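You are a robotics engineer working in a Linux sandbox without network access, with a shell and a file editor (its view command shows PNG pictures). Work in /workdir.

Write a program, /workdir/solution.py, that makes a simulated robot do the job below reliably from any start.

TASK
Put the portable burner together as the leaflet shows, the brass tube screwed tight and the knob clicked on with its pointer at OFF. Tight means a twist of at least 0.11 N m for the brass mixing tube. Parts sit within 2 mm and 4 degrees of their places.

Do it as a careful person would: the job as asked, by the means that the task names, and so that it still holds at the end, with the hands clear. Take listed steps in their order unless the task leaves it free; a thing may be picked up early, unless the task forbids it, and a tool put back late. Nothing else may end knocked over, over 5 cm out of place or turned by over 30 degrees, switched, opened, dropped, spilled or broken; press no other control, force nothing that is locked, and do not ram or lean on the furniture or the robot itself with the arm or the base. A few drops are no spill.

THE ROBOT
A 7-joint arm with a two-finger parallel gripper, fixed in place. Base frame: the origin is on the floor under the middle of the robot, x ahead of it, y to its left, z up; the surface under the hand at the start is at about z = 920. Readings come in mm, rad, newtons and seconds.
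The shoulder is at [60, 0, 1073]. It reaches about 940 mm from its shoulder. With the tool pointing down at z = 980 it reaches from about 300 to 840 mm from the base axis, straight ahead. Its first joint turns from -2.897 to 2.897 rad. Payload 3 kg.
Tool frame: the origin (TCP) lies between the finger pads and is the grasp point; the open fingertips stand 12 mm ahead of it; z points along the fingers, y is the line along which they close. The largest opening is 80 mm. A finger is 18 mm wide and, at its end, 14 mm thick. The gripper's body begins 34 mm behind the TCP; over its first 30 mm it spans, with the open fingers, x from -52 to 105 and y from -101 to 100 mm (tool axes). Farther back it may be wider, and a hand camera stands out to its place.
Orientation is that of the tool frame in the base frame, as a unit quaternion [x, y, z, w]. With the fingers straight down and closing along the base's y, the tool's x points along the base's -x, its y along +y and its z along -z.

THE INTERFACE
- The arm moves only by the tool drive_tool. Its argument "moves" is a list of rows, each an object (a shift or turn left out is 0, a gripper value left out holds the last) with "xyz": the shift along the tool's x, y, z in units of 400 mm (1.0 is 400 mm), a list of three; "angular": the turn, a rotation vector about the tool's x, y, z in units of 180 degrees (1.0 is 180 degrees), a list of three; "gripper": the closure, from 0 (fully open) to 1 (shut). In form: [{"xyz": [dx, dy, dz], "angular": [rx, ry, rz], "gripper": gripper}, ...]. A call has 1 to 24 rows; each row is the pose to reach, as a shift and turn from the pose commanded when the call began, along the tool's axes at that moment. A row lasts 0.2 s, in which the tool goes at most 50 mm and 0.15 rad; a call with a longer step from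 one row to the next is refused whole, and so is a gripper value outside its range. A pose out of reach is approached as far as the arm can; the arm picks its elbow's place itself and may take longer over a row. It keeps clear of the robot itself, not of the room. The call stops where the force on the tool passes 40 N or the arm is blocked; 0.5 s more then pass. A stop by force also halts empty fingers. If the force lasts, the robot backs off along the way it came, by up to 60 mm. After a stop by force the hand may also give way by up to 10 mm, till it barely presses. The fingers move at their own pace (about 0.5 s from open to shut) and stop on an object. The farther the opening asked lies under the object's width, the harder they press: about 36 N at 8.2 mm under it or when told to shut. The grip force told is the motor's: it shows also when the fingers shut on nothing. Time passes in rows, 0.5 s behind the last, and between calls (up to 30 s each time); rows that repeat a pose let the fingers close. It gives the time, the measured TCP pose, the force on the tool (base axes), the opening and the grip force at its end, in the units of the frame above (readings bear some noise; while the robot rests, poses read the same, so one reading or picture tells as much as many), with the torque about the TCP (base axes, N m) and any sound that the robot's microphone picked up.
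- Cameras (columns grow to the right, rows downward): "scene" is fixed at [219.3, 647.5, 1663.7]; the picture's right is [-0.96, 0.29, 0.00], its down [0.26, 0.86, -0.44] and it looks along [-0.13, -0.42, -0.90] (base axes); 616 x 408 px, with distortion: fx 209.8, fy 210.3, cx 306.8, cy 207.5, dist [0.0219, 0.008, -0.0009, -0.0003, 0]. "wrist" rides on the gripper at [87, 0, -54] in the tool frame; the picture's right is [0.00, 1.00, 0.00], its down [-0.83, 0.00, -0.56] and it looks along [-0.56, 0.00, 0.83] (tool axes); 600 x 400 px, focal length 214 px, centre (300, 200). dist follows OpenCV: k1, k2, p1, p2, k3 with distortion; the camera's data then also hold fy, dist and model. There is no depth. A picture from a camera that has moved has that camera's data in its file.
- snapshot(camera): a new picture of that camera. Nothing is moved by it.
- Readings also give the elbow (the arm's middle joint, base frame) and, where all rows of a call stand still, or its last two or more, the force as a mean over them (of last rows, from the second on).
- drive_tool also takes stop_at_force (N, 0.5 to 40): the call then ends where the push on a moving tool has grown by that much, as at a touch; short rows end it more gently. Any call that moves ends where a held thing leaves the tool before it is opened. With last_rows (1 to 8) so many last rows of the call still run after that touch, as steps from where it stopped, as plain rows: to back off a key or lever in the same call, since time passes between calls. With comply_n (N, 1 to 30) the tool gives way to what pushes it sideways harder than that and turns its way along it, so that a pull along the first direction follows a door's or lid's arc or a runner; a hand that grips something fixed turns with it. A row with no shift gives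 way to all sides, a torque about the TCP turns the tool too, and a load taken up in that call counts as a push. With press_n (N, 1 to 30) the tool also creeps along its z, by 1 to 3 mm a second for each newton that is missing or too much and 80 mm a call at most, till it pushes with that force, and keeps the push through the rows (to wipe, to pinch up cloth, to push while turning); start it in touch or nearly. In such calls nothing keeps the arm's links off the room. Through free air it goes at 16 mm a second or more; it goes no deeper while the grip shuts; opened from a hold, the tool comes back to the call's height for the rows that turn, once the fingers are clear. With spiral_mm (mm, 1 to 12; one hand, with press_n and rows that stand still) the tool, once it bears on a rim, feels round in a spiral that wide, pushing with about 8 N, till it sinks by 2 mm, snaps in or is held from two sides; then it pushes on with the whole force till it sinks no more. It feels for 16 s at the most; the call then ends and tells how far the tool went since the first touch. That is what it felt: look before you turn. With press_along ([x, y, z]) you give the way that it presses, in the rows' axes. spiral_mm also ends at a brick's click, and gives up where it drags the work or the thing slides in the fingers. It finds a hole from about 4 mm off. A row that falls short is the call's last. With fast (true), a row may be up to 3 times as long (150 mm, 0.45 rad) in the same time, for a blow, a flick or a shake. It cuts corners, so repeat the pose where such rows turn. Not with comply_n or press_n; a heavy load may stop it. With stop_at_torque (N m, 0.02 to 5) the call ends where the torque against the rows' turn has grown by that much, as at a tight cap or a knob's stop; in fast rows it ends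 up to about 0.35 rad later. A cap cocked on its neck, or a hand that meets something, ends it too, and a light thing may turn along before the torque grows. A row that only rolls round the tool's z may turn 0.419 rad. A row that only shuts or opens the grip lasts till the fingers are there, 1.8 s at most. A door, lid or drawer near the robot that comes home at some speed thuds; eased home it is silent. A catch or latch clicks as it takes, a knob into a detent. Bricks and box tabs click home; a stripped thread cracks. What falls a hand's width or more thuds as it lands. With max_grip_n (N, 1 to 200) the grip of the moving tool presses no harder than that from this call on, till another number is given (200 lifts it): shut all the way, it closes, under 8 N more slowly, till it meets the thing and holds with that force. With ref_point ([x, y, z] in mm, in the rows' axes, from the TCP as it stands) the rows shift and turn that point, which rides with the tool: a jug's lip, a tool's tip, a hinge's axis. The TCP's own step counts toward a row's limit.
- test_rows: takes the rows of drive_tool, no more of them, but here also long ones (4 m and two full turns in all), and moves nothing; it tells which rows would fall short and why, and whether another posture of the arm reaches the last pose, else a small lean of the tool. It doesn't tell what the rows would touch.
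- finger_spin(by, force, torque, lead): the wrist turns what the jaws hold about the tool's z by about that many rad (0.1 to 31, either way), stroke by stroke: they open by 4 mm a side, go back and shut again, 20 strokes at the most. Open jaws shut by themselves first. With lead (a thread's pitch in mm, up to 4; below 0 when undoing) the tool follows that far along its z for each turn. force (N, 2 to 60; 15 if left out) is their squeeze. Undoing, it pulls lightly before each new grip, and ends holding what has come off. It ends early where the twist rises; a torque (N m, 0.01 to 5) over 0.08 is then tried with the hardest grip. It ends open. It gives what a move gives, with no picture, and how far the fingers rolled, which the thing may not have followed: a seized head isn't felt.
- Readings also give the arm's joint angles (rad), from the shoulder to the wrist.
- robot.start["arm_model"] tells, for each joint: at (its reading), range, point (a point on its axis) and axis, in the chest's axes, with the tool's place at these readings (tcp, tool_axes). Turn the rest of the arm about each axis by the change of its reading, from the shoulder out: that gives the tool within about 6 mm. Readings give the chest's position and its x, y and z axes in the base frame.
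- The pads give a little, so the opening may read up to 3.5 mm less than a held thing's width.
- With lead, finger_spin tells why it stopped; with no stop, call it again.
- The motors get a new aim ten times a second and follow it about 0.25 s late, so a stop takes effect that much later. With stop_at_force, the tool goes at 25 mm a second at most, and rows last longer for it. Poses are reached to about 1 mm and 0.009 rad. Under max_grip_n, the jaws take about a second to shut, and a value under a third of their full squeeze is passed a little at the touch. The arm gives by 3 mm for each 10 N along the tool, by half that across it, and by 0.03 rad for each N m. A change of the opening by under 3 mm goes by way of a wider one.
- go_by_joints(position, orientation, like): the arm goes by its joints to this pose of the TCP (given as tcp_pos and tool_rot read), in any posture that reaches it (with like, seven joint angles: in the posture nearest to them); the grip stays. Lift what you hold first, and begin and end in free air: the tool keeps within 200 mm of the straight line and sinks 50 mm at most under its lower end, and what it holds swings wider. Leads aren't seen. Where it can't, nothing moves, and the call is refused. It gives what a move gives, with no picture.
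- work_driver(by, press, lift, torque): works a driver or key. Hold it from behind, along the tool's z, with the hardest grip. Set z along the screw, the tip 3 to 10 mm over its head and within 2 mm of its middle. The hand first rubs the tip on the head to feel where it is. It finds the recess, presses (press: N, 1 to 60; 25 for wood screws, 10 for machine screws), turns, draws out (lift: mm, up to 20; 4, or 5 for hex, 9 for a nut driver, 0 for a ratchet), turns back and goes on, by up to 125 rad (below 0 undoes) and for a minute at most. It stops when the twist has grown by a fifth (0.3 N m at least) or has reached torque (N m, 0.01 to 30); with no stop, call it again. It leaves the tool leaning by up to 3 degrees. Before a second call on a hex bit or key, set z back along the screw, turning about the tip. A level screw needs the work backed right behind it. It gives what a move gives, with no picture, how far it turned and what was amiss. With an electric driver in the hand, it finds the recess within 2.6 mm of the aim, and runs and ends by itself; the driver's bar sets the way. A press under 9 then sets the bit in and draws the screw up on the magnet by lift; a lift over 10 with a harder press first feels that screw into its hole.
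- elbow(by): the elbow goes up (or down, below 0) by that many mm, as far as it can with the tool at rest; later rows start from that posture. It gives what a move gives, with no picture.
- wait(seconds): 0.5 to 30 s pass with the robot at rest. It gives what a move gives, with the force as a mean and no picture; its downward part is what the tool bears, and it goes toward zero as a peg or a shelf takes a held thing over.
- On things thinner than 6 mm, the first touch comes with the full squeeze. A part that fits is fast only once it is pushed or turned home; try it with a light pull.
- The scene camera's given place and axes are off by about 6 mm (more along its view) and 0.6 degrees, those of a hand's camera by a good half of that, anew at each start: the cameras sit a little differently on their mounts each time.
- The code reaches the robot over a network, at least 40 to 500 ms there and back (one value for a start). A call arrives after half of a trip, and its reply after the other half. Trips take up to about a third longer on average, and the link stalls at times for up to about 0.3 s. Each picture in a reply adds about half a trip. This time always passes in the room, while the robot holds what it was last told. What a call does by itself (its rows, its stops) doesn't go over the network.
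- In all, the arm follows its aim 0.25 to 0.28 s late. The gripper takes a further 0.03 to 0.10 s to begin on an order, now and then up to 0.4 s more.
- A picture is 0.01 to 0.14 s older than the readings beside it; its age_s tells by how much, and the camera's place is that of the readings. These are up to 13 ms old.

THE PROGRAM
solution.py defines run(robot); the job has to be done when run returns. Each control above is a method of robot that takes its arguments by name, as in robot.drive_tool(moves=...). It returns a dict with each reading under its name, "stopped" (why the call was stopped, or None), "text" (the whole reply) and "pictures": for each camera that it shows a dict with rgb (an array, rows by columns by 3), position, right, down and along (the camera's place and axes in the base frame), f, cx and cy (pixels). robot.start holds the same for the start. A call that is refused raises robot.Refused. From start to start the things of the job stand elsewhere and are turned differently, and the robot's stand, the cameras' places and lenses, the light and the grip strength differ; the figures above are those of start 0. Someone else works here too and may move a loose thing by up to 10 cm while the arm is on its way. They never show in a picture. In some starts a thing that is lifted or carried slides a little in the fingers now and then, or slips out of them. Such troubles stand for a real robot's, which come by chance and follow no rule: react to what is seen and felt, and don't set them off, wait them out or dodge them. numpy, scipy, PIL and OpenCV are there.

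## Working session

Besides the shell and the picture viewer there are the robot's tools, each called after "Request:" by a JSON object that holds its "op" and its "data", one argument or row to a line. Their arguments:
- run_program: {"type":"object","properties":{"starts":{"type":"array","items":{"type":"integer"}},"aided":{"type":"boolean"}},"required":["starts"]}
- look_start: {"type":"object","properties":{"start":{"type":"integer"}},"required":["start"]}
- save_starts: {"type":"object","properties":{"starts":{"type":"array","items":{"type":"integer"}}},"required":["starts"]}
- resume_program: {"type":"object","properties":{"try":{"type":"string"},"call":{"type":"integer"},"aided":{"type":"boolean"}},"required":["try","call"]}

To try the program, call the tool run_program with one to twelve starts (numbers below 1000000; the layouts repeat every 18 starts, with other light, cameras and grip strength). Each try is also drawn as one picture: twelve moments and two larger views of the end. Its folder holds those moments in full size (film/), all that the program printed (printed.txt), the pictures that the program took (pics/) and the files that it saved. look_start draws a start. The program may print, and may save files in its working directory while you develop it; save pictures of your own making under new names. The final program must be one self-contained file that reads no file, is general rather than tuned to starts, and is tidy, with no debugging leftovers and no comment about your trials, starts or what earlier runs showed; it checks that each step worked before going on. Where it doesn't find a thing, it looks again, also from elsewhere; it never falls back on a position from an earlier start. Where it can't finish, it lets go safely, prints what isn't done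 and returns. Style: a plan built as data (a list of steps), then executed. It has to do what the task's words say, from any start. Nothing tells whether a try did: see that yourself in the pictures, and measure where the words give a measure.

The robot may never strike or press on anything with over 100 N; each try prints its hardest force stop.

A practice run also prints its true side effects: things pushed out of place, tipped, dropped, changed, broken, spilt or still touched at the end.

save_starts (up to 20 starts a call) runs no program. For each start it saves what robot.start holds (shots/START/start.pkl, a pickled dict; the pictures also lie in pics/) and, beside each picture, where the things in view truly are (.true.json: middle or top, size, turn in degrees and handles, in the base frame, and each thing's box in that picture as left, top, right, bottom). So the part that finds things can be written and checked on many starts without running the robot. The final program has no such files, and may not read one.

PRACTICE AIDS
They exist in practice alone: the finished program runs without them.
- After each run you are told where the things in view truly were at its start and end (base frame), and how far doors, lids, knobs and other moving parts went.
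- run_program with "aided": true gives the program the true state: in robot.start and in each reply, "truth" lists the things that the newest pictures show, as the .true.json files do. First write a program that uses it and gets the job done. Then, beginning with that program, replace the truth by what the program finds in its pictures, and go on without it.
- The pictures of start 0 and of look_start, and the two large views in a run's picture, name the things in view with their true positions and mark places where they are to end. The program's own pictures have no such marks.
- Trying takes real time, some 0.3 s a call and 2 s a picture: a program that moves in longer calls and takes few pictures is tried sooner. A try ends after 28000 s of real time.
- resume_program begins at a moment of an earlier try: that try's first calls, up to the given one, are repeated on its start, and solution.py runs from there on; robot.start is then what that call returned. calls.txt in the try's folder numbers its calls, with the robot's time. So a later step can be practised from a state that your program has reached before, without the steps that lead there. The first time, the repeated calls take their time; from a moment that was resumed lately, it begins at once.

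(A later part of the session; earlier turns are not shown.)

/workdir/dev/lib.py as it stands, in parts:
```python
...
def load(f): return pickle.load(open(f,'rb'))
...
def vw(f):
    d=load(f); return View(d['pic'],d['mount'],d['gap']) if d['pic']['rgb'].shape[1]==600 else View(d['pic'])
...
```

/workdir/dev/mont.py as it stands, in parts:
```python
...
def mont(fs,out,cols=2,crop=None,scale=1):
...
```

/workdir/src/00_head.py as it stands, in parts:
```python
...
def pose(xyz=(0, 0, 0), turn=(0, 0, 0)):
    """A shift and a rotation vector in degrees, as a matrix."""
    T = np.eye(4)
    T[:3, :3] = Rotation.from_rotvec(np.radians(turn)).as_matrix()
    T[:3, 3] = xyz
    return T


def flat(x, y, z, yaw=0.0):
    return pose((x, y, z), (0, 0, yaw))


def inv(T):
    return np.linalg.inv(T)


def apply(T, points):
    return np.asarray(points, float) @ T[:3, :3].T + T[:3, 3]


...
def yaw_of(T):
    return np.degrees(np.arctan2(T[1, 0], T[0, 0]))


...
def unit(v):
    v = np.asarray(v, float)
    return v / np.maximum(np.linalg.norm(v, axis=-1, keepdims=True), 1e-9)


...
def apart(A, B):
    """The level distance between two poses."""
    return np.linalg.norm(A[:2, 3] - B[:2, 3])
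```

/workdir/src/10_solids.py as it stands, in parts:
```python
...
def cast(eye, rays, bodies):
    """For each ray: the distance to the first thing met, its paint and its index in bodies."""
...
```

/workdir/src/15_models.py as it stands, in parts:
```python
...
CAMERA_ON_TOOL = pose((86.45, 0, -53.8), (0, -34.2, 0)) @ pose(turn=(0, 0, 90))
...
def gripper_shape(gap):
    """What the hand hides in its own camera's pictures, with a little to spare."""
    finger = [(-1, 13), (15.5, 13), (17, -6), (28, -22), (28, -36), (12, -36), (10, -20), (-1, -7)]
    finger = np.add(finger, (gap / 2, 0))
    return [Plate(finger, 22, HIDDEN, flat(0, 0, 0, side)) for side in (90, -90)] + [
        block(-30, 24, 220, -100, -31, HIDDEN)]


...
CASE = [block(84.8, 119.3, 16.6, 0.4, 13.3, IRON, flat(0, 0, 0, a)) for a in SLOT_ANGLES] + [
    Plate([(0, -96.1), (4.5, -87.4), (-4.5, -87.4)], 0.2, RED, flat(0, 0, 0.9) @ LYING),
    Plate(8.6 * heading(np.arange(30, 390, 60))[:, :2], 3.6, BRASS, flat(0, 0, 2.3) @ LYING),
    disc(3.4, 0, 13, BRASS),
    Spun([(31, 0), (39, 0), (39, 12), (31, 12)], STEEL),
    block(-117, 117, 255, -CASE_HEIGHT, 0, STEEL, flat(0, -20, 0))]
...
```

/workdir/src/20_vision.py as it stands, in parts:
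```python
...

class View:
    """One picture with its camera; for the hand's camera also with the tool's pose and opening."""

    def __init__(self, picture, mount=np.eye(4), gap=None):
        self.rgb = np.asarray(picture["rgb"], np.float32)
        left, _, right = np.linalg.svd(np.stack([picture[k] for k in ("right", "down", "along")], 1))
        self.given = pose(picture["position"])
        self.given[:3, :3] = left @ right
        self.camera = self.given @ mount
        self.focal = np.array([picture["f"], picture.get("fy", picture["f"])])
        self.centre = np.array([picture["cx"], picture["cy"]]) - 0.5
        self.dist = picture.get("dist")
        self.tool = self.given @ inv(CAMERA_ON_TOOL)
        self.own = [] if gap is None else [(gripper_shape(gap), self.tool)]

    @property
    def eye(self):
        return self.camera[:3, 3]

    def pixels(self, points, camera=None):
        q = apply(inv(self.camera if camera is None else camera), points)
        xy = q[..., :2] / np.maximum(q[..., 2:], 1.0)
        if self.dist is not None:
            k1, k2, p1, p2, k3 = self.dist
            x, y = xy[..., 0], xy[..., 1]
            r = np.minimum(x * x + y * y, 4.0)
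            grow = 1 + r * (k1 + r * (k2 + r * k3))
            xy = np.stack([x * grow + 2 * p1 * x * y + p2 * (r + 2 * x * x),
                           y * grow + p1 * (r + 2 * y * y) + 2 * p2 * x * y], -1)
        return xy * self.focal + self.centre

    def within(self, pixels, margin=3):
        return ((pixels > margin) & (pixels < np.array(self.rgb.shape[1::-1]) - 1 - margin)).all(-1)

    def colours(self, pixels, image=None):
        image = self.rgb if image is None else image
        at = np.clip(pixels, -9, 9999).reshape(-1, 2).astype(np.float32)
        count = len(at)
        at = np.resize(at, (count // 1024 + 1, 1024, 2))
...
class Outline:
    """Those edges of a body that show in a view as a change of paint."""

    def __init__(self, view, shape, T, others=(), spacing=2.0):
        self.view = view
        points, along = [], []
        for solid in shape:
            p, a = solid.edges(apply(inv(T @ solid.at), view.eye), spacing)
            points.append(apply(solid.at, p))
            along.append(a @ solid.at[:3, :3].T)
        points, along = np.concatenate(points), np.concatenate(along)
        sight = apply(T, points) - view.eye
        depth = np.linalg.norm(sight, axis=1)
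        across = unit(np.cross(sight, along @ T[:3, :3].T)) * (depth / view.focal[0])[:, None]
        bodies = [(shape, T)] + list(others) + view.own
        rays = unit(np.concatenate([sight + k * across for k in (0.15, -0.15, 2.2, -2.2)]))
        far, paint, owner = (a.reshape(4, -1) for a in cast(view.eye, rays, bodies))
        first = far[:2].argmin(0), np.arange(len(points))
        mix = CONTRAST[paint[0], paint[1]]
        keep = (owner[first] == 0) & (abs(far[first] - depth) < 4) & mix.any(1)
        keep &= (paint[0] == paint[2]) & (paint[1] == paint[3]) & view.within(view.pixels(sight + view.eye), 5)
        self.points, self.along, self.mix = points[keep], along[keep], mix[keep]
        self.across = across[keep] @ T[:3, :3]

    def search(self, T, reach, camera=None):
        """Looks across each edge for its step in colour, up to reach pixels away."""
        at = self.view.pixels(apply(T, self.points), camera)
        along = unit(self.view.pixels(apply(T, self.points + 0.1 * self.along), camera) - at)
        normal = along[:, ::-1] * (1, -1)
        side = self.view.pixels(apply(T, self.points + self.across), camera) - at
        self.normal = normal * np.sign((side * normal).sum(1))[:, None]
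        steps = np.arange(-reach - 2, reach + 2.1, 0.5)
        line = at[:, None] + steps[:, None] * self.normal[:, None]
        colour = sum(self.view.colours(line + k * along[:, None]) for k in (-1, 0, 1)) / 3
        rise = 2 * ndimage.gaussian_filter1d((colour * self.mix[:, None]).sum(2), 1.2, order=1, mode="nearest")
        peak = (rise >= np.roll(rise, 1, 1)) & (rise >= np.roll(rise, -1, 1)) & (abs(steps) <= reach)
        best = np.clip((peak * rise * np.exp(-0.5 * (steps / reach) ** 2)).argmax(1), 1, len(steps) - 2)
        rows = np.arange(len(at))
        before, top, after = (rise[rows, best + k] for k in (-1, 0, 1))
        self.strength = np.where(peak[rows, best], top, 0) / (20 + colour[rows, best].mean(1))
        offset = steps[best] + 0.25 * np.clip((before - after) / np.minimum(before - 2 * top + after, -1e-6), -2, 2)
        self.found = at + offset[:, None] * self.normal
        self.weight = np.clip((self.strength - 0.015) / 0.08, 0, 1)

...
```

Request:
{"op": "run_program", "data": {
  "starts": [27,28,29,30,31,32,33,34,35],
  "aided": true
}}

```text
start 27: the program ran to its end; ended at 24 s after 14 calls; force stops 0; side effects: none; picture: runs/014_start27/film.png
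truly, at the start (base frame, mm): portable burner case middle [585.0, 1.0, 957.0], turned -93.0 degrees; drip ring middle [536.0, 263.0, 928.0], turned -87.0 degrees; large burner crown middle [564.0, 418.0, 932.0], turned -98.0 degrees; cap ring middle [527.0, 623.0, 927.0], turned -16.0 degrees; small burner crown middle [480.0, -229.0, 934.0], turned 70.0 degrees; small burner cap middle [768.0, -288.0, 927.0], turned -9.0 degrees; wok support finger middle [653.0, -200.0, 974.0], turned 90.0 degrees; wok support finger middle [707.0, -200.0, 974.0], turned 90.0 degrees; wok support finger middle [653.0, -310.0, 974.0], turned -90.0 degrees; wok support finger middle [707.0, -310.0, 974.0], turned -90.0 degrees; brass mixing tube middle [530.0, -177.0, 934.0], turned 157.0 degrees; gas knob middle [597.0, -243.0, 931.0], turned -69.0 degrees; finger rest middle [680.0, -255.0, 932.0], turned -90.0 degrees
truly, at the end (base frame, mm): portable burner case middle [585.0, 1.0, 957.0], turned -93.0 degrees; drip ring middle [536.0, 263.0, 928.0], turned -87.0 degrees; large burner crown middle [564.0, 418.0, 932.0], turned -98.0 degrees; cap ring middle [527.0, 623.0, 927.0], turned -16.0 degrees; small burner crown middle [480.0, -229.0, 934.0], turned 70.0 degrees; wok support finger middle [653.0, -200.0, 974.0], turned 90.0 degrees; wok support finger middle [707.0, -200.0, 974.0], turned 90.0 degrees; wok support finger middle [653.0, -310.0, 974.0], turned -90.0 degrees; wok support finger middle [707.0, -310.0, 974.0], turned -90.0 degrees; brass mixing tube middle [530.0, -177.0, 934.0], turned 157.0 degrees; gas knob middle [597.0, -243.0, 931.0], turned -69.0 degrees; finger rest middle [680.0, -255.0, 932.0], turned -90.0 degrees; portable burner leaflet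 middle [930.0, -214.0, 1053.0], turned -88.0 degrees
left [0.393, 0.173, 0.379, 1.452, -0.063, 1.527, 0.822] None 2.1
mid [0.073, -0.389, -0.049, 2.068, -0.019, 1.461, 0.082] None 0.7
right [-0.086, -0.264, -0.361, 1.934, -0.093, 1.454, -0.374] None 1.6
side [-0.035, 0.068, -0.201, 1.651, 0.012, 1.426, 0.864] None 0.5
c0 [0.082, -0.017, -0.08, 2.044, -0.002, 1.121, 1.018] None 1.5
c1 [0.091, -0.023, -0.091, 2.046, -0.002, 1.117, -0.906] None 0.3
c2 [0.101, -0.024, -0.101, 2.046, 0.0, 1.121, -2.833] None 1.3

start 28: the program ran to its end; ended at 22 s after 14 calls; force stops 0; side effects: none; picture: runs/014_start28/film.png
truly, at the start (base frame, mm): portable burner case middle [435.0, 386.0, 957.0], turned -45.0 degrees; drip ring middle [199.0, 468.0, 928.0], turned -46.0 degrees; large burner crown middle [100.0, 627.0, 932.0], turned 157.0 degrees; cap ring middle [-8.0, 748.0, 927.0], turned 44.0 degrees; small burner crown middle [562.0, 86.0, 934.0], turned 90.0 degrees; small burner cap middle [688.0, 60.0, 927.0], turned 122.0 degrees; wok support finger middle [630.0, 302.0, 974.0], turned 106.0 degrees; wok support finger middle [682.0, 317.0, 974.0], turned 106.0 degrees; wok support finger middle [661.0, 196.0, 974.0], turned -74.0 degrees; wok support finger middle [712.0, 211.0, 974.0], turned -74.0 degrees; brass mixing tube middle [574.0, 173.0, 934.0], turned 26.0 degrees; gas knob middle [619.0, 48.0, 931.0], turned 134.0 degrees
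truly, at the end (base frame, mm): portable burner case middle [435.0, 386.0, 957.0], turned -45.0 degrees; drip ring middle [199.0, 468.0, 928.0], turned -46.0 degrees; large burner crown middle [100.0, 627.0, 932.0], turned 157.0 degrees; cap ring middle [-8.0, 748.0, 927.0], turned 44.0 degrees; small burner crown middle [562.0, 86.0, 934.0], turned 90.0 degrees; small burner cap middle [688.0, 60.0, 927.0], turned 122.0 degrees; wok support finger middle [630.0, 302.0, 974.0], turned 106.0 degrees; wok support finger middle [682.0, 317.0, 974.0], turned 106.0 degrees; wok support finger middle [661.0, 196.0, 974.0], turned -74.0 degrees; wok support finger middle [712.0, 211.0, 974.0], turned -74.0 degrees; brass mixing tube middle [574.0, 173.0, 934.0], turned 26.0 degrees; gas knob middle [619.0, 48.0, 931.0], turned 134.0 degrees; finger rest middle [671.0, 256.0, 932.0], turned -74.0 degrees; portable burner leaflet middle [771.0, 467.0, 1053.0], turned -47.0 degrees; left pan support middle [447.0, 801.0, 951.0], turned -45.0 degrees
left [1.159, 0.169, 0.414, 1.461, -0.07, 1.527, 0.782] None 0.9
mid [0.866, -0.351, -0.054, 2.032, -0.019, 1.457, 0.031] None 1.3
right [0.681, -0.194, -0.335, 1.869, -0.063, 1.454, -0.426] None 1.8
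side [0.744, 0.133, -0.176, 1.574, 0.023, 1.442, 0.826] None 1.3
c0 [0.852, 0.017, -0.052, 1.997, 0.0, 1.129, 0.974] None 0.4
c1 [0.799, 0.016, -0.002, 1.998, 0.003, 1.126, -0.949] None 0.3
c2 [0.752, 0.019, 0.047, 1.995, -0.002, 1.129, -2.862] None 0.4

start 29: the program ran to its end; ended at 24 s after 14 calls; force stops 0; side effects: none; picture: runs/014_start29/film.png
truly, at the start (base frame, mm): portable burner case middle [501.0, 0.0, 957.0], turned -90.0 degrees; drip ring middle [431.0, 254.0, 928.0], turned -90.0 degrees; large burner crown middle [489.0, 402.0, 932.0], turned 4.0 degrees; cap ring middle [434.0, 540.0, 927.0], turned 141.0 degrees; small burner crown middle [484.0, -322.0, 934.0], turned 34.0 degrees; small burner cap middle [484.0, -173.0, 927.0], turned 5.0 degrees; wok support finger middle [624.0, -188.0, 974.0], turned 79.0 degrees; wok support finger middle [677.0, -198.0, 974.0], turned 79.0 degrees; wok support finger middle [603.0, -296.0, 974.0], turned -101.0 degrees; wok support finger middle [655.0, -307.0, 974.0], turned -101.0 degrees; brass mixing tube middle [384.0, -173.0, 934.0], turned -104.0 degrees; gas knob middle [441.0, -257.0, 931.0], turned -73.0 degrees
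truly, at the end (base frame, mm): portable burner case middle [501.0, 0.0, 957.0], turned -90.0 degrees; drip ring middle [431.0, 254.0, 928.0], turned -90.0 degrees; large burner crown middle [489.0, 402.0, 932.0], turned 4.0 degrees; cap ring middle [434.0, 540.0, 927.0], turned 141.0 degrees; small burner crown middle [484.0, -322.0, 934.0], turned 34.0 degrees; small burner cap middle [484.0, -173.0, 927.0], turned 5.0 degrees; wok support finger middle [624.0, -188.0, 974.0], turned 79.0 degrees; brass mixing tube middle [384.0, -173.0, 934.0], turned -104.0 degrees; gas knob middle [441.0, -257.0, 931.0], turned -73.0 degrees; finger rest middle [640.0, -247.0, 932.0], turned -101.0 degrees; portable burner leaflet middle [916.0, -191.0, 1053.0], turned -94.0 degrees
left [0.274, -0.11, 0.543, 1.766, 0.056, 1.471, 0.808] None 1.8
mid [0.07, -0.641, -0.052, 2.26, -0.031, 1.522, 0.03] None 3.6
right [-0.063, -0.483, -0.421, 2.108, -0.192, 1.482, -0.422] None 4.8
side [-0.089, -0.176, -0.152, 1.932, -0.03, 1.386, 0.813] None 2.0
c0 [0.01, -0.265, -0.009, 2.314, -0.002, 1.091, 0.967] None 3.3
c1 [0.22, -0.281, -0.206, 2.316, -0.063, 1.108, -0.915] None 1.6
c2 [0.501, -0.318, -0.466, 2.328, -0.157, 1.101, -2.752] None 2.4

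start 30: the program ran to its end; ended at 22 s after 14 calls; force stops 0; side effects: none; picture: runs/014_start30/film.png
truly, at the start (base frame, mm): portable burner case middle [441.0, 377.0, 957.0], turned -45.0 degrees; drip ring middle [221.0, 473.0, 928.0], turned -46.0 degrees; large burner crown middle [117.0, 592.0, 932.0], turned 20.0 degrees; cap ring middle [18.0, 717.0, 927.0], turned -15.0 degrees; small burner crown middle [614.0, 35.0, 934.0], turned -89.0 degrees; small burner cap middle [698.0, 143.0, 927.0], turned 137.0 degrees; wok support finger middle [670.0, 286.0, 974.0], turned 137.0 degrees; wok support finger middle [707.0, 325.0, 974.0], turned 137.0 degrees; wok support finger middle [751.0, 210.0, 974.0], turned -43.0 degrees; wok support finger middle [788.0, 249.0, 974.0], turned -43.0 degrees; brass mixing tube middle [572.0, 245.0, 934.0], turned -91.0 degrees; gas knob middle [650.0, 89.0, 931.0], turned 57.0 degrees
truly, at the end (base frame, mm): portable burner case middle [441.0, 377.0, 957.0], turned -45.0 degrees; drip ring middle [221.0, 473.0, 928.0], turned -46.0 degrees; large burner crown middle [117.0, 592.0, 932.0], turned 20.0 degrees; cap ring middle [18.0, 717.0, 927.0], turned -15.0 degrees; wok support finger middle [707.0, 325.0, 974.0], turned 137.0 degrees; brass mixing tube middle [572.0, 245.0, 934.0], turned -91.0 degrees; finger rest middle [729.0, 267.0, 932.0], turned -43.0 degrees; portable burner leaflet middle [832.0, 475.0, 1053.0], turned -46.0 degrees; left pan support middle [447.0, 801.0, 951.0], turned -45.0 degrees
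left [1.323, 0.126, 0.206, 1.497, -0.024, 1.524, 0.742] None 3.2
mid [1.044, -0.361, -0.215, 2.035, -0.077, 1.461, 0.066] None 2.6
right [0.899, -0.194, -0.55, 1.852, -0.103, 1.456, -0.417] None 3.5
side [0.932, 0.129, -0.398, 1.583, 0.047, 1.44, 0.794] None 2.3
c0 [1.042, -0.005, -0.262, 2.016, 0.003, 1.127, 0.955] None 5.3
c1 [0.979, 0.021, -0.199, 1.997, 0.0, 1.127, -0.962] None 2.6
c2 [0.918, 0.009, -0.138, 2.011, 0.0, 1.115, -2.885] None 0.5

start 31: the program ran to its end; ended at 28 s after 14 calls; force stops 0; side effects: none; picture: runs/014_start31/film.png
truly, at the start (base frame, mm): portable burner case middle [587.0, -11.0, 957.0], turned -94.0 degrees; drip ring middle [482.0, 244.0, 928.0], turned -1.0 degrees; large burner crown middle [501.0, 409.0, 932.0], turned -124.0 degrees; cap ring middle [478.0, 618.0, 927.0], turned -96.0 degrees; small burner crown middle [702.0, -264.0, 934.0], turned 26.0 degrees; small burner cap middle [687.0, -404.0, 927.0], turned -33.0 degrees; wok support finger middle [541.0, -209.0, 974.0], turned 94.0 degrees; wok support finger middle [594.0, -205.0, 974.0], turned 94.0 degrees; wok support finger middle [549.0, -319.0, 974.0], turned -86.0 degrees; wok support finger middle [603.0, -315.0, 974.0], turned -86.0 degrees; brass mixing tube middle [429.0, -180.0, 934.0], turned -112.0 degrees; gas knob middle [461.0, -333.0, 931.0], turned -126.0 degrees; finger rest middle [572.0, -262.0, 932.0], turned -86.0 degrees
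truly, at the end (base frame, mm): portable burner case middle [587.0, -11.0, 957.0], turned -94.0 degrees; drip ring middle [482.0, 244.0, 928.0], turned -1.0 degrees; large burner crown middle [501.0, 409.0, 932.0], turned -124.0 degrees; cap ring middle [478.0, 618.0, 927.0], turned -96.0 degrees; small burner crown middle [702.0, -264.0, 934.0], turned 26.0 degrees; small burner cap middle [687.0, -404.0, 927.0], turned -33.0 degrees; wok support finger middle [541.0, -209.0, 974.0], turned 94.0 degrees; wok support finger middle [594.0, -205.0, 974.0], turned 94.0 degrees; wok support finger middle [549.0, -319.0, 974.0], turned -86.0 degrees; wok support finger middle [603.0, -315.0, 974.0], turned -86.0 degrees; brass mixing tube middle [429.0, -180.0, 934.0], turned -112.0 degrees; gas knob middle [461.0, -333.0, 931.0], turned -126.0 degrees; finger rest middle [572.0, -262.0, 932.0], turned -86.0 degrees; portable burner leaflet middle [943.0, -220.0, 1053.0], turned -108.0 degrees; left pan support middle [883.0, 300.0, 951.0], turned -90.0 degrees
left [0.447, 0.178, 0.291, 1.443, -0.051, 1.527, 0.803] None 1.3
mid [0.178, -0.393, -0.154, 2.063, -0.056, 1.466, 0.108] None 2.4
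right [0.016, -0.271, -0.464, 1.92, -0.119, 1.466, -0.354] None 3.3
side [0.056, 0.08, -0.319, 1.642, 0.021, 1.422, 0.853] None 1.5
c0 [0.169, -0.003, -0.197, 2.032, -0.009, 1.119, 1.014] None 5.6
c1 [0.169, -0.023, -0.192, 2.042, -0.002, 1.117, -0.918] None 1.7
c2 [0.171, -0.019, -0.192, 2.042, 0.0, 1.115, -2.834] None 1.9

start 32: the program ran to its end; ended at 23 s after 14 calls; force stops 0; side effects: none; picture: runs/014_start32/film.png
truly, at the start (base frame, mm): portable burner case middle [451.0, 0.0, 957.0], turned -90.0 degrees; drip ring middle [365.0, 244.0, 928.0], turned -9.0 degrees; large burner crown middle [386.0, 429.0, 932.0], turned -105.0 degrees; cap ring middle [432.0, 593.0, 927.0], turned 5.0 degrees; small burner crown middle [337.0, -256.0, 934.0], turned 168.0 degrees; small burner cap middle [442.0, -173.0, 927.0], turned 110.0 degrees; wok support finger middle [538.0, -244.0, 974.0], turned 116.0 degrees; wok support finger middle [586.0, -220.0, 974.0], turned 116.0 degrees; wok support finger middle [587.0, -343.0, 974.0], turned -64.0 degrees; wok support finger middle [636.0, -319.0, 974.0], turned -64.0 degrees; brass mixing tube middle [366.0, -162.0, 934.0], turned -13.0 degrees; gas knob middle [407.0, -330.0, 931.0], turned -84.0 degrees
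truly, at the end (base frame, mm): portable burner case middle [451.0, 0.0, 957.0], turned -90.0 degrees; drip ring middle [365.0, 244.0, 928.0], turned -9.0 degrees; large burner crown middle [386.0, 429.0, 932.0], turned -105.0 degrees; cap ring middle [432.0, 593.0, 927.0], turned 5.0 degrees; small burner crown middle [337.0, -256.0, 934.0], turned 168.0 degrees; small burner cap middle [442.0, -173.0, 927.0], turned 110.0 degrees; wok support finger middle [538.0, -244.0, 974.0], turned 116.0 degrees; wok support finger middle [587.0, -343.0, 974.0], turned -64.0 degrees; brass mixing tube middle [366.0, -162.0, 934.0], turned -13.0 degrees; gas knob middle [407.0, -330.0, 931.0], turned -84.0 degrees; finger rest middle [587.0, -282.0, 932.0], turned -64.0 degrees; portable burner leaflet middle [844.0, -217.0, 1053.0], turned -81.0 degrees
left [0.237, -0.239, 0.606, 1.874, 0.136, 1.466, 0.815] None 1.1
mid [0.099, -0.808, -0.061, 2.368, -0.044, 1.58, 0.058] None 1.3
right [-0.017, -0.632, -0.469, 2.185, -0.271, 1.536, -0.396] None 1.4
side [-0.099, -0.325, -0.164, 2.08, -0.049, 1.382, 0.801] None 2.0
c0 [0.0, -0.426, 0.002, 2.464, -0.002, 1.108, 0.965] None 1.7
c1 [0.337, -0.454, -0.307, 2.461, -0.147, 1.119, -0.836] None 0.7
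c2 [0.702, -0.541, -0.628, 2.454, -0.339, 1.161, -2.594] None 0.2

start 33: the program ran to its end; ended at 25 s after 14 calls; force stops 0; side effects: none; picture: runs/014_start33/film.png
truly, at the start (base frame, mm): portable burner case middle [400.0, 411.0, 957.0], turned -47.0 degrees; drip ring middle [209.0, 551.0, 928.0], turned -53.0 degrees; large burner crown middle [99.0, 660.0, 932.0], turned -48.0 degrees; cap ring middle [9.0, 772.0, 927.0], turned -94.0 degrees; small burner crown middle [717.0, 469.0, 934.0], turned -23.0 degrees; small burner cap middle [537.0, 267.0, 927.0], turned -58.0 degrees; wok support finger middle [618.0, 289.0, 974.0], turned 143.0 degrees; wok support finger middle [651.0, 332.0, 974.0], turned 143.0 degrees; wok support finger middle [708.0, 222.0, 974.0], turned -37.0 degrees; wok support finger middle [740.0, 266.0, 974.0], turned -37.0 degrees; brass mixing tube middle [452.0, 242.0, 934.0], turned -43.0 degrees; gas knob middle [613.0, 200.0, 931.0], turned 42.0 degrees
truly, at the end (base frame, mm): portable burner case middle [400.0, 411.0, 957.0], turned -47.0 degrees; drip ring middle [209.0, 551.0, 928.0], turned -53.0 degrees; large burner crown middle [99.0, 660.0, 932.0], turned -48.0 degrees; cap ring middle [9.0, 772.0, 927.0], turned -94.0 degrees; small burner crown middle [717.0, 469.0, 934.0], turned -23.0 degrees; small burner cap middle [537.0, 267.0, 927.0], turned -58.0 degrees; wok support finger middle [618.0, 289.0, 974.0], turned 143.0 degrees; wok support finger middle [651.0, 332.0, 974.0], turned 143.0 degrees; wok support finger middle [708.0, 222.0, 974.0], turned -37.0 degrees; wok support finger middle [740.0, 266.0, 974.0], turned -37.0 degrees; brass mixing tube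 middle [452.0, 242.0, 934.0], turned -43.0 degrees; gas knob middle [613.0, 200.0, 931.0], turned 42.0 degrees; finger rest middle [679.0, 277.0, 932.0], turned -37.0 degrees
left [1.096, 0.34, 0.611, 1.262, -0.19, 1.599, 0.923] None 2.3
mid [0.724, -0.368, 0.147, 2.039, 0.051, 1.466, 0.103] None 3.1
right [0.546, -0.281, -0.141, 1.974, -0.037, 1.445, -0.333] None 4.7
side [0.586, 0.061, 0.063, 1.658, -0.003, 1.422, 0.948] None 2.2
c0 [0.691, -0.005, 0.183, 2.025, -0.005, 1.122, 1.086] None 2.9
c1 [0.67, 0.007, 0.208, 2.012, 0.0, 1.122, -0.833] None 2.4
c2 [0.646, 0.005, 0.234, 2.011, -0.002, 1.126, -2.751] None 2.2

start 34: the program ran to its end; ended at 25 s after 14 calls; force stops 0; side effects: none; picture: runs/014_start34/film.png
truly, at the start (base frame, mm): portable burner case middle [452.0, -102.0, 957.0], turned -90.0 degrees; drip ring middle [422.0, 148.0, 928.0], turned 100.0 degrees; large burner crown middle [481.0, 320.0, 932.0], turned -89.0 degrees; cap ring middle [406.0, 519.0, 927.0], turned 26.0 degrees; small burner crown middle [334.0, -343.0, 934.0], turned -106.0 degrees; small burner cap middle [445.0, -299.0, 927.0], turned 171.0 degrees; wok support finger middle [546.0, -308.0, 974.0], turned 86.0 degrees; wok support finger middle [600.0, -312.0, 974.0], turned 86.0 degrees; wok support finger middle [538.0, -419.0, 974.0], turned -94.0 degrees; wok support finger middle [591.0, -423.0, 974.0], turned -94.0 degrees; brass mixing tube middle [388.0, -324.0, 934.0], turned 161.0 degrees; gas knob middle [362.0, -413.0, 931.0], turned -94.0 degrees
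truly, at the end (base frame, mm): portable burner case middle [452.0, -102.0, 957.0], turned -90.0 degrees; drip ring middle [422.0, 148.0, 928.0], turned 100.0 degrees; large burner crown middle [481.0, 320.0, 932.0], turned -89.0 degrees; cap ring middle [406.0, 519.0, 927.0], turned 26.0 degrees; small burner crown middle [334.0, -343.0, 934.0], turned -106.0 degrees; small burner cap middle [445.0, -299.0, 927.0], turned 171.0 degrees; wok support finger middle [546.0, -308.0, 974.0], turned 86.0 degrees; wok support finger middle [600.0, -312.0, 974.0], turned 86.0 degrees; wok support finger middle [538.0, -419.0, 974.0], turned -94.0 degrees; wok support finger middle [591.0, -423.0, 974.0], turned -94.0 degrees; brass mixing tube middle [388.0, -324.0, 934.0], turned 161.0 degrees; gas knob middle [362.0, -413.0, 931.0], turned -94.0 degrees; finger rest middle [569.0, -366.0, 932.0], turned -94.0 degrees; portable burner leaflet middle [869.0, -256.0, 1053.0], turned -93.0 degrees
left [0.129, -0.501, 0.501, 2.096, 0.234, 1.494, 0.559] None 1.7
mid [-0.042, -0.766, -0.185, 2.334, -0.127, 1.566, -0.175] None 0.8
right [-0.098, -0.408, -0.604, 2.0, -0.229, 1.487, -0.644] None 1.2
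side [-0.129, -0.208, -0.318, 1.958, -0.07, 1.384, 0.614] None 0.6
c0 [-0.058, -0.4, -0.171, 2.433, -0.073, 1.1, 0.778] None 1.2
c1 [0.267, -0.435, -0.466, 2.419, -0.211, 1.127, -1.028] None 0.6
c2 [0.627, -0.557, -0.775, 2.41, -0.41, 1.182, -2.784] None 0.2

start 35: the program ran to its end; ended at 22 s after 14 calls; force stops 0; side effects: none; picture: runs/014_start35/film.png
truly, at the start (base frame, mm): portable burner case middle [492.0, -103.0, 957.0], turned -86.0 degrees; drip ring middle [451.0, 137.0, 928.0], turned -87.0 degrees; large burner crown middle [467.0, 314.0, 932.0], turned -124.0 degrees; cap ring middle [408.0, 467.0, 927.0], turned -67.0 degrees; small burner crown middle [403.0, -352.0, 934.0], turned 47.0 degrees; small burner cap middle [731.0, -449.0, 927.0], turned -138.0 degrees; wok support finger middle [541.0, -332.0, 974.0], turned 95.0 degrees; wok support finger middle [595.0, -328.0, 974.0], turned 95.0 degrees; wok support finger middle [551.0, -443.0, 974.0], turned -85.0 degrees; wok support finger middle [605.0, -438.0, 974.0], turned -85.0 degrees; brass mixing tube middle [392.0, -287.0, 934.0], turned 62.0 degrees; gas knob middle [474.0, -480.0, 931.0], turned -83.0 degrees
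truly, at the end (base frame, mm): portable burner case middle [492.0, -103.0, 957.0], turned -86.0 degrees; drip ring middle [451.0, 137.0, 928.0], turned -87.0 degrees; large burner crown middle [467.0, 314.0, 932.0], turned -124.0 degrees; cap ring middle [408.0, 467.0, 927.0], turned -67.0 degrees; small burner crown middle [403.0, -352.0, 934.0], turned 47.0 degrees; wok support finger middle [541.0, -332.0, 974.0], turned 95.0 degrees; wok support finger middle [595.0, -328.0, 974.0], turned 95.0 degrees; wok support finger middle [551.0, -443.0, 974.0], turned -85.0 degrees; wok support finger middle [605.0, -438.0, 974.0], turned -85.0 degrees; brass mixing tube middle [392.0, -287.0, 934.0], turned 62.0 degrees; gas knob middle [474.0, -480.0, 931.0], turned -83.0 degrees; finger rest middle [573.0, -385.0, 932.0], turned -85.0 degrees; portable burner leaflet middle [921.0, -265.0, 1053.0], turned -93.0 degrees
left [0.169, -0.468, 0.449, 2.086, 0.199, 1.491, 0.489] None 1.6
mid [-0.03, -0.639, -0.197, 2.253, -0.119, 1.517, -0.255] None 0.6
right [-0.11, -0.227, -0.585, 1.873, -0.126, 1.461, -0.74] None 1.8
side [-0.07, -0.073, -0.353, 1.815, -0.023, 1.396, 0.559] None 1.2
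c0 [0.009, -0.274, -0.213, 2.313, -0.065, 1.098, 0.726] None 0.7
c1 [0.22, -0.295, -0.412, 2.314, -0.133, 1.098, -1.143] None 0.6
c2 [0.515, -0.351, -0.681, 2.309, -0.239, 1.119, -2.985] None 0.3
```

```bash
cd /workdir; python3 - <<'EOF'
import pickle,glob,sys
d=pickle.load(open('shots/0/start.pkl','rb')); 
for j in d['arm_model']['joints'] if 'joints' in d['arm_model'] else [d['arm_model']]: print(j)
sys.path.insert(0,'dev'); from mont import mont
mont(sorted(glob.glob('runs/01[34]*/snap*right.pkl')),'v/a.png',4,None,0.72)
EOF
```

```text
{'at': [-0.37053, -0.46635, -0.05061, 2.14675, -0.02286, 1.46084, -0.41312], 'range': [[-2.86234, 2.86234], [-1.72788, 1.72788], [-2.86234, 2.86234], [0.10472, 3.03687], [-2.86234, 2.86234], [-0.57596, 3.12414], [-3.64774, 2.07694]], 'point': [[60.0, 0.0, 0.0], [60.0, 0.0, 0.0], [-72.5, 51.5, 282.2], [-5.4, 20.9, 319.3], [351.7, -137.7, 359.1], [351.7, -137.7, 359.1], [432.3, -173.0, 252.1]], 'axis': [[0.0, 0.0, 1.0], [0.3622, 0.9321, 0.0], [-0.4192, 0.1629, 0.8932], [0.4038, 0.9146, 0.0227], [0.9103, -0.3991, -0.1098], [0.4016, 0.9158, 0.0001], [-0.0001, 0.0001, -1.0]], 'slides': [False, False, False, False, False, False, False], 'tcp': [432.3, -173.0, 152.1], 'tool_axes': [[-1.0, 0.0001, 0.0001], [0.0001, 1.0, 0.0001], [-0.0001, 0.0001, -1.0]]}
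```

View /workdir/v/a.png

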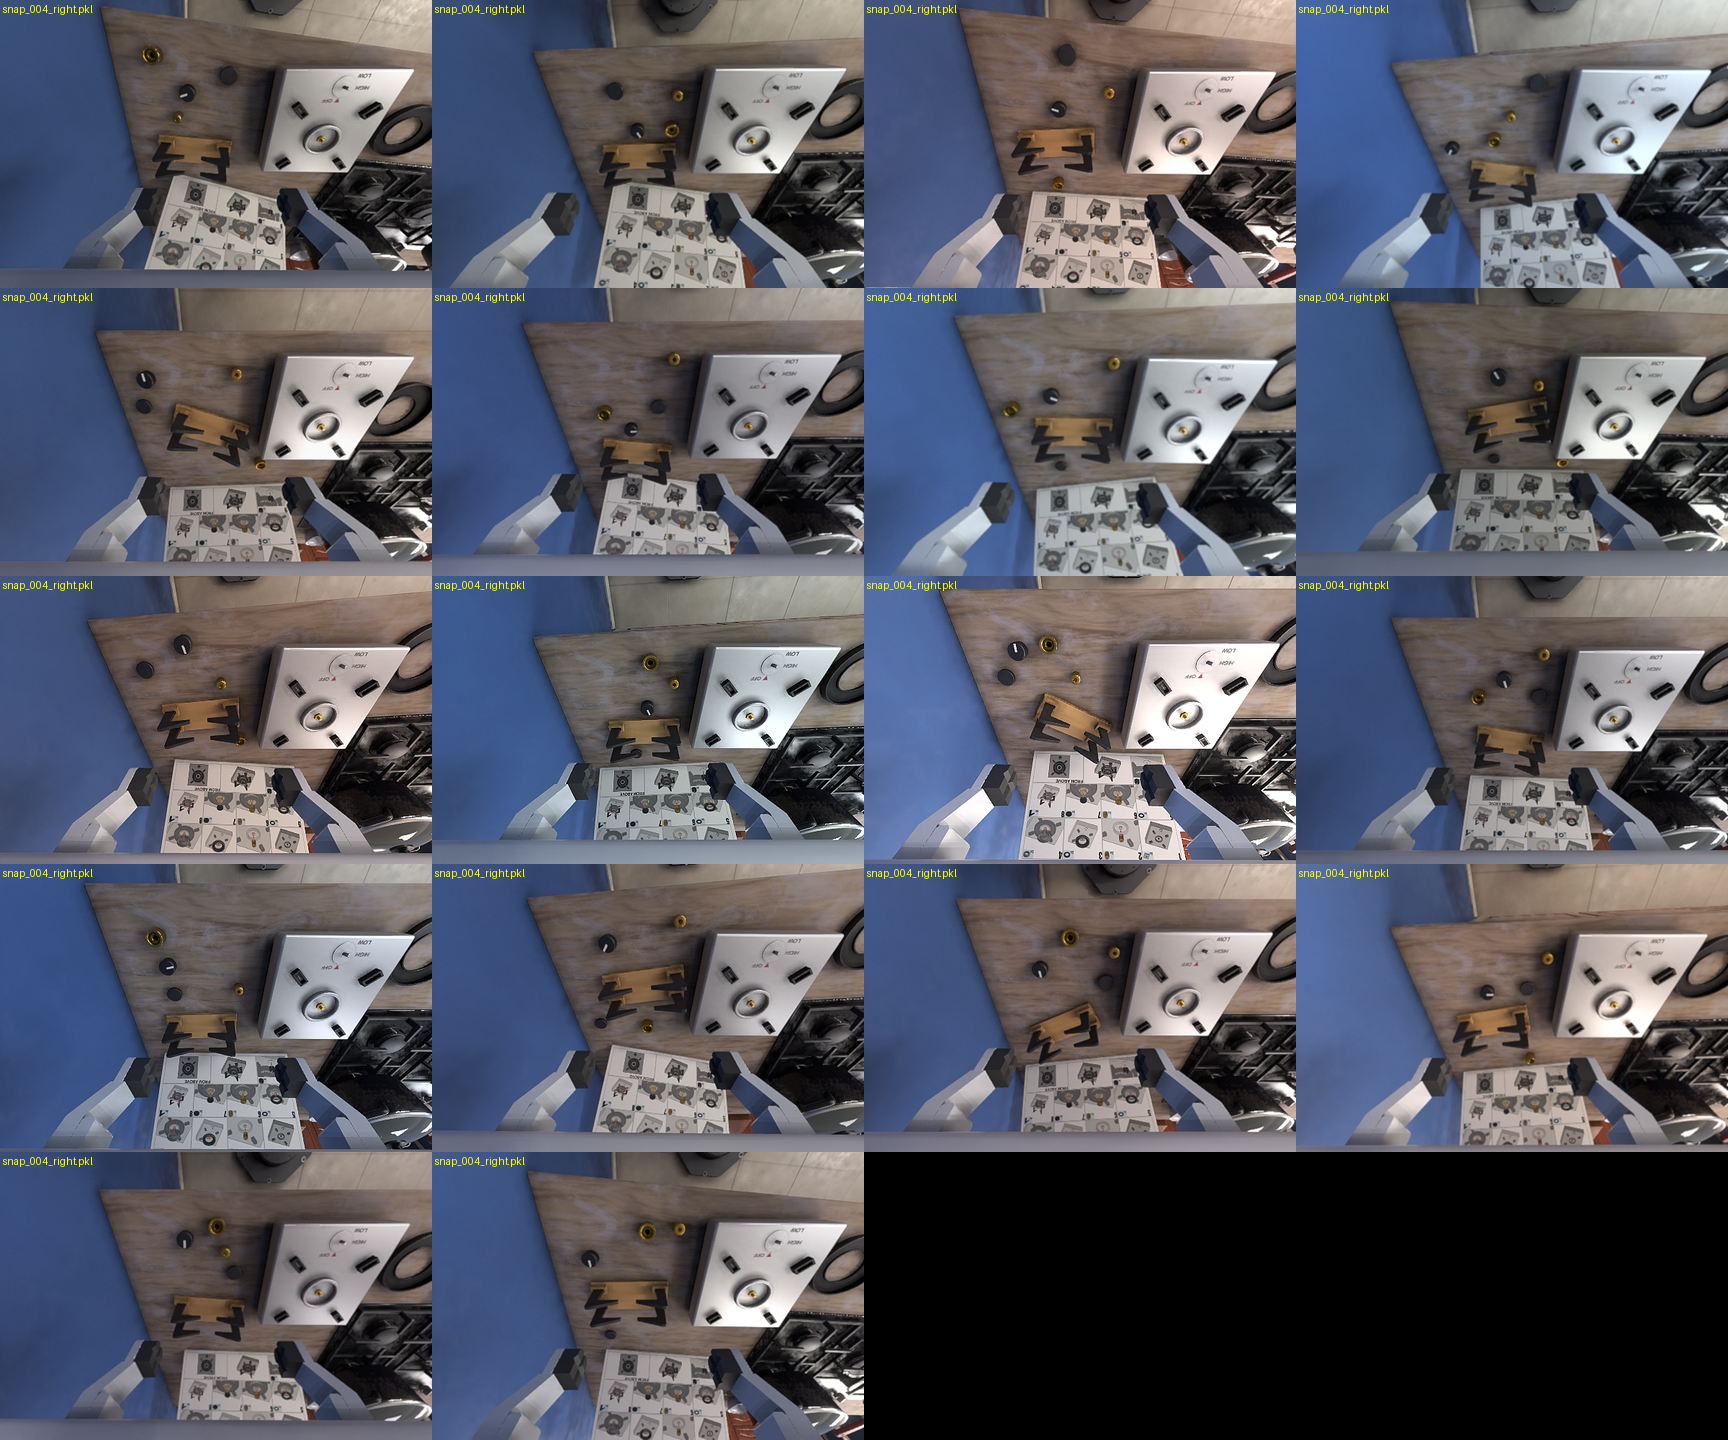

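```bash
cd /workdir && cat > src/22_search.py <<'EOF'
# ---------------------------------------------------------------- searching pictures

def depth_map(view, bodies, cell=3):
    """How far the camera sees at each pixel before one of the bodies or the hand is in the way."""
    height, width = view.rgb.shape[:2]
    pixels = np.stack(np.meshgrid(np.arange(1, width, cell), np.arange(1, height, cell)), -1)
    far = cast(view.eye, view.rays(pixels.reshape(-1, 2)), list(bodies) + view.own)[0].reshape(pixels.shape[:2])
    return cv2.resize(np.minimum(far, 1e4), (width, height), interpolation=cv2.INTER_NEAREST)


def scan(views, depths, shape, spots, yaws=(0,), blur=1.0, tile=100, spacing=3.0):
    """Tries a standing body at all spots and yaws; gives each spot's best score (1 at most) and yaw."""
    slopes = [view.slopes(blur) for view in views]
    tiles = np.unique(np.round(spots[:, :2] / tile), axis=0, return_inverse=True)[1].ravel()
    agree, seen = np.zeros((2, len(yaws), len(spots)))
    for t in range(tiles.max() + 1):
        members = np.flatnonzero(tiles == t)
        middle = spots[members].mean(0)
        for k, yaw in enumerate(yaws):
            T = flat(*middle, yaw)
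            for view, slope, depth in zip(views, slopes, depths):
                outline = Outline(view, shape, T, spacing=spacing, whole=True)
                points = apply(T, outline.points) + (spots[members] - middle)[:, None]
                pixels = view.pixels(points)
                column, row = np.moveaxis(np.clip(pixels + 0.5, 0, np.array(depth.shape[::-1]) - 1).astype(int), -1, 0)
                shows = view.within(pixels) & (np.linalg.norm(points - view.eye, axis=-1) < depth[row, column] + 5)
                rise = np.einsum("spdc,pc->spd", slope[row, column], outline.mix)
                match = (rise * outline.normals(T)).sum(-1) / (np.linalg.norm(rise, axis=-1) + 0.02 / blur)
                agree[k, members] += (match * shows).sum(1) / max(len(outline.points), 1)
                seen[k, members] += shows.sum(1) / max(len(outline.points), 1)
    score = agree / (seen + 0.25)
    return score.max(0), np.asarray(yaws)[score.argmax(0)]


def peaks(spots, score, yaw, count, gap):
    """The best-scoring poses that lie at least gap apart."""
    score, found = score.copy(), []
    while len(found) < count and score.max() > 0:
        k = score.argmax()
        found.append((score[k], flat(*spots[k], yaw[k])))
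        score[np.linalg.norm(spots - spots[k], axis=1) < gap] = 0
    return found


def grid(frame, xs, ys, step, z):
    x, y = np.meshgrid(np.arange(*xs, step), np.arange(*ys, step))
    spots = apply(frame, np.stack([x.ravel(), y.ravel(), 0 * x.ravel()], 1))
    spots[:, 2] = z
    return spots


EOF
python3 - <<'EOF'
s=open('src/20_vision.py').read()
a=s.index('class View:'); b=s.index('    def within(')
s=s[:a]+'''class View:
    """One picture of the hand's camera, with the tool's pose and opening."""

    def __init__(self, picture, mount, gap):
        self.rgb = np.asarray(picture["rgb"], np.float32)
        left, _, right = np.linalg.svd(np.stack([picture[k] for k in ("right", "down", "along")], 1))
        self.given = pose(picture["position"])
        self.given[:3, :3] = left @ right
        self.camera = self.given @ mount
        self.focal = picture["f"]
        self.centre = np.array([picture["cx"], picture["cy"]]) - 0.5
        self.tool = self.given @ inv(CAMERA_ON_TOOL)
        self.own = [(gripper_shape(gap), self.tool)]

    @property
    def eye(self):
        return self.camera[:3, 3]

    def pixels(self, points, camera=None):
        q = apply(inv(self.camera if camera is None else camera), points)
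        return q[..., :2] / np.maximum(q[..., 2:], 1.0) * self.focal + self.centre

    def rays(self, pixels):
        return unit(np.c_[(pixels - self.centre) / self.focal, np.ones(len(pixels))]) @ self.camera[:3, :3].T

    def slopes(self, blur):
        """The colours' change along columns and rows, as a share of the brightness there."""
        soft = cv2.GaussianBlur(self.rgb, (0, 0), blur)
        return np.stack(np.gradient(soft, axis=(1, 0)), 2) / (20 + soft.mean(2))[..., None, None]

'''+s[b:]
s=s.replace("view.focal[0]","view.focal")
s=s.replace("def __init__(self, view, shape, T, others=(), spacing=2.0):","def __init__(self, view, shape, T, others=(), spacing=2.0, whole=False):")
s=s.replace("+ list(others) + view.own\n","+ ([] if whole else list(others) + view.own)\n")
s=s.replace("""        keep &= (paint[0] == paint[2]) & (paint[1] == paint[3]) & view.within(view.pixels(sight + view.eye), 5)
""","""        keep &= (paint[0] == paint[2]) & (paint[1] == paint[3]) & (whole | view.within(view.pixels(sight + view.eye), 5))
""")
a=s.index("    def search(self"); b=s.index("        steps = np.arange(-reach")
s=s[:a]+'''    def normals(self, T, camera=None):
        """The way across each edge in the picture, towards the side that its mix makes higher."""
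        at, along, side = (self.view.pixels(apply(T, self.points + step), camera)
                           for step in (0, 0.1 * self.along, self.across))
        normal = unit(along - at)[:, ::-1] * (1, -1)
        return normal * np.sign(((side - at) * normal).sum(1))[:, None]

    def search(self, T, reach, camera=None):
        """Looks across each edge for its step in colour, up to reach pixels away."""
        at = self.view.pixels(apply(T, self.points), camera)
        self.normal = self.normals(T, camera)
        along = self.normal[:, ::-1] * (1, -1)
'''+s[b:]
open('src/20_vision.py','w').write(s)
EOF
cat >> dev/lib.py <<'EOF'
import json,time
def layout(s):
    """merged truth of layout s%18"""
    th=[]
    L=[json.load(open(f'/workdir/shots/{s%18}/pics/000_{c}.true.json'))['things'] for c in ('scene','wrist')]+[load(f)['truth'] for f in glob.glob(f'/workdir/runs/01[34]_start{18+s%18}/snap*')]
    for l in L:
        for t in l:
            if not any(t['name']==u['name'] and np.linalg.norm(np.subtract(t['centre'],u['centre']))<5 for u in th): th.append(t)
    out={}
    for t in th:
        T=flat(*t['centre'][:2],t['foot_top_z'][0],t['yaw']); n=t['name']
        if 'case' in n: T=T@pose((0,20,58))
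        if 'wok' in n: T=T@pose((22.3,0,0)); out.setdefault('wok',[]).append(T); continue
        if 'knob' in n: T=T@flat(0,0,0,90)
        out[n]=T
    return out
def survey(s): return {f.split('_')[-1][:-4]:vw(f) for f in sorted(glob.glob(f'/workdir/runs/01[34]_start{s}/snap*'))}
EOF
cat > /tmp/o.py <<'EOF'
exec(open('/workdir/dev/lib.py').read())
SL=CASE[:4]+[CASE[-1]]
for s in range(18,36):
    L=layout(s); V=survey(s); v=V['start']; t=time.time()
    spots=grid(flat(*v.tool[:3,3]),(-250,450),(-480,480),8,978)
    sc,yw=scan([v],[depth_map(v,[])],SL,spots,np.arange(0,90,6),2.0,240,5)
    C=L['portable burner case']
    print(s,'%.1fs'%(time.time()-t),[(round(a,2),int(apart(T,C)),int((yaw_of(T)-yaw_of(C)+45)%90-45)) for a,T in peaks(spots,sc,yw,4,40)])
EOF
python3 /tmp/o.py | sed 's/np.float64//g'
```

```text
18 8.8s [((0.71), 3, -1), ((0.45), 486, -25), ((0.45), 303, 17), ((0.44), 291, 17)]
19 7.9s [((0.61), 12, 2), ((0.44), 215, 2), ((0.44), 324, 2), ((0.43), 736, 38)]
20 10.0s [((0.67), 2, 1), ((0.44), 206, 19), ((0.44), 384, -29), ((0.42), 511, 13)]
21 11.4s [((0.67), 4, 1), ((0.44), 329, 13), ((0.41), 362, -35), ((0.4), 249, 43)]
22 8.7s [((0.58), 1, -3), ((0.45), 200, 15), ((0.43), 198, 27), ((0.39), 136, 9)]
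23 10.7s [((0.71), 6, 0), ((0.48), 380, -30), ((0.48), 316, -30), ((0.48), 458, -18)]
24 12.9s [((0.59), 6, 2), ((0.45), 239, 26), ((0.44), 342, -22), ((0.44), 299, 38)]
25 9.7s [((0.64), 4, -2), ((0.47), 465, 10), ((0.46), 502, 34), ((0.46), 201, 16)]
26 12.4s [((0.61), 3, -2), ((0.46), 220, -8), ((0.45), 438, -26), ((0.45), 269, -14)]
27 12.5s [((0.62), 3, 3), ((0.48), 186, -27), ((0.46), 533, -9), ((0.43), 198, 21)]
28 9.8s [((0.61), 6, 3), ((0.45), 273, -3), ((0.42), 294, -3), ((0.4), 187, 9)]
29 10.4s [((0.69), 2, 0), ((0.46), 527, 36), ((0.45), 348, -18), ((0.45), 282, -30)]
30 9.6s [((0.62), 5, -3), ((0.45), 210, 15), ((0.44), 173, -39), ((0.41), 185, -39)]
31 11.0s [((0.62), 6, -2), ((0.49), 211, -2), ((0.48), 282, 34), ((0.46), 258, 40)]
32 11.5s [((0.65), 10, 0), ((0.48), 513, -42), ((0.47), 643, 6), ((0.47), 500, 18)]
33 9.5s [((0.67), 7, -1), ((0.42), 322, 17), ((0.42), 242, -37), ((0.4), 202, -7)]
34 10.4s [((0.64), 3, 0), ((0.49), 610, -36), ((0.47), 653, 6), ((0.44), 546, -42)]
35 10.0s [((0.62), 3, 2), ((0.5), 517, 14), ((0.48), 573, 38), ((0.45), 440, -40)]
```

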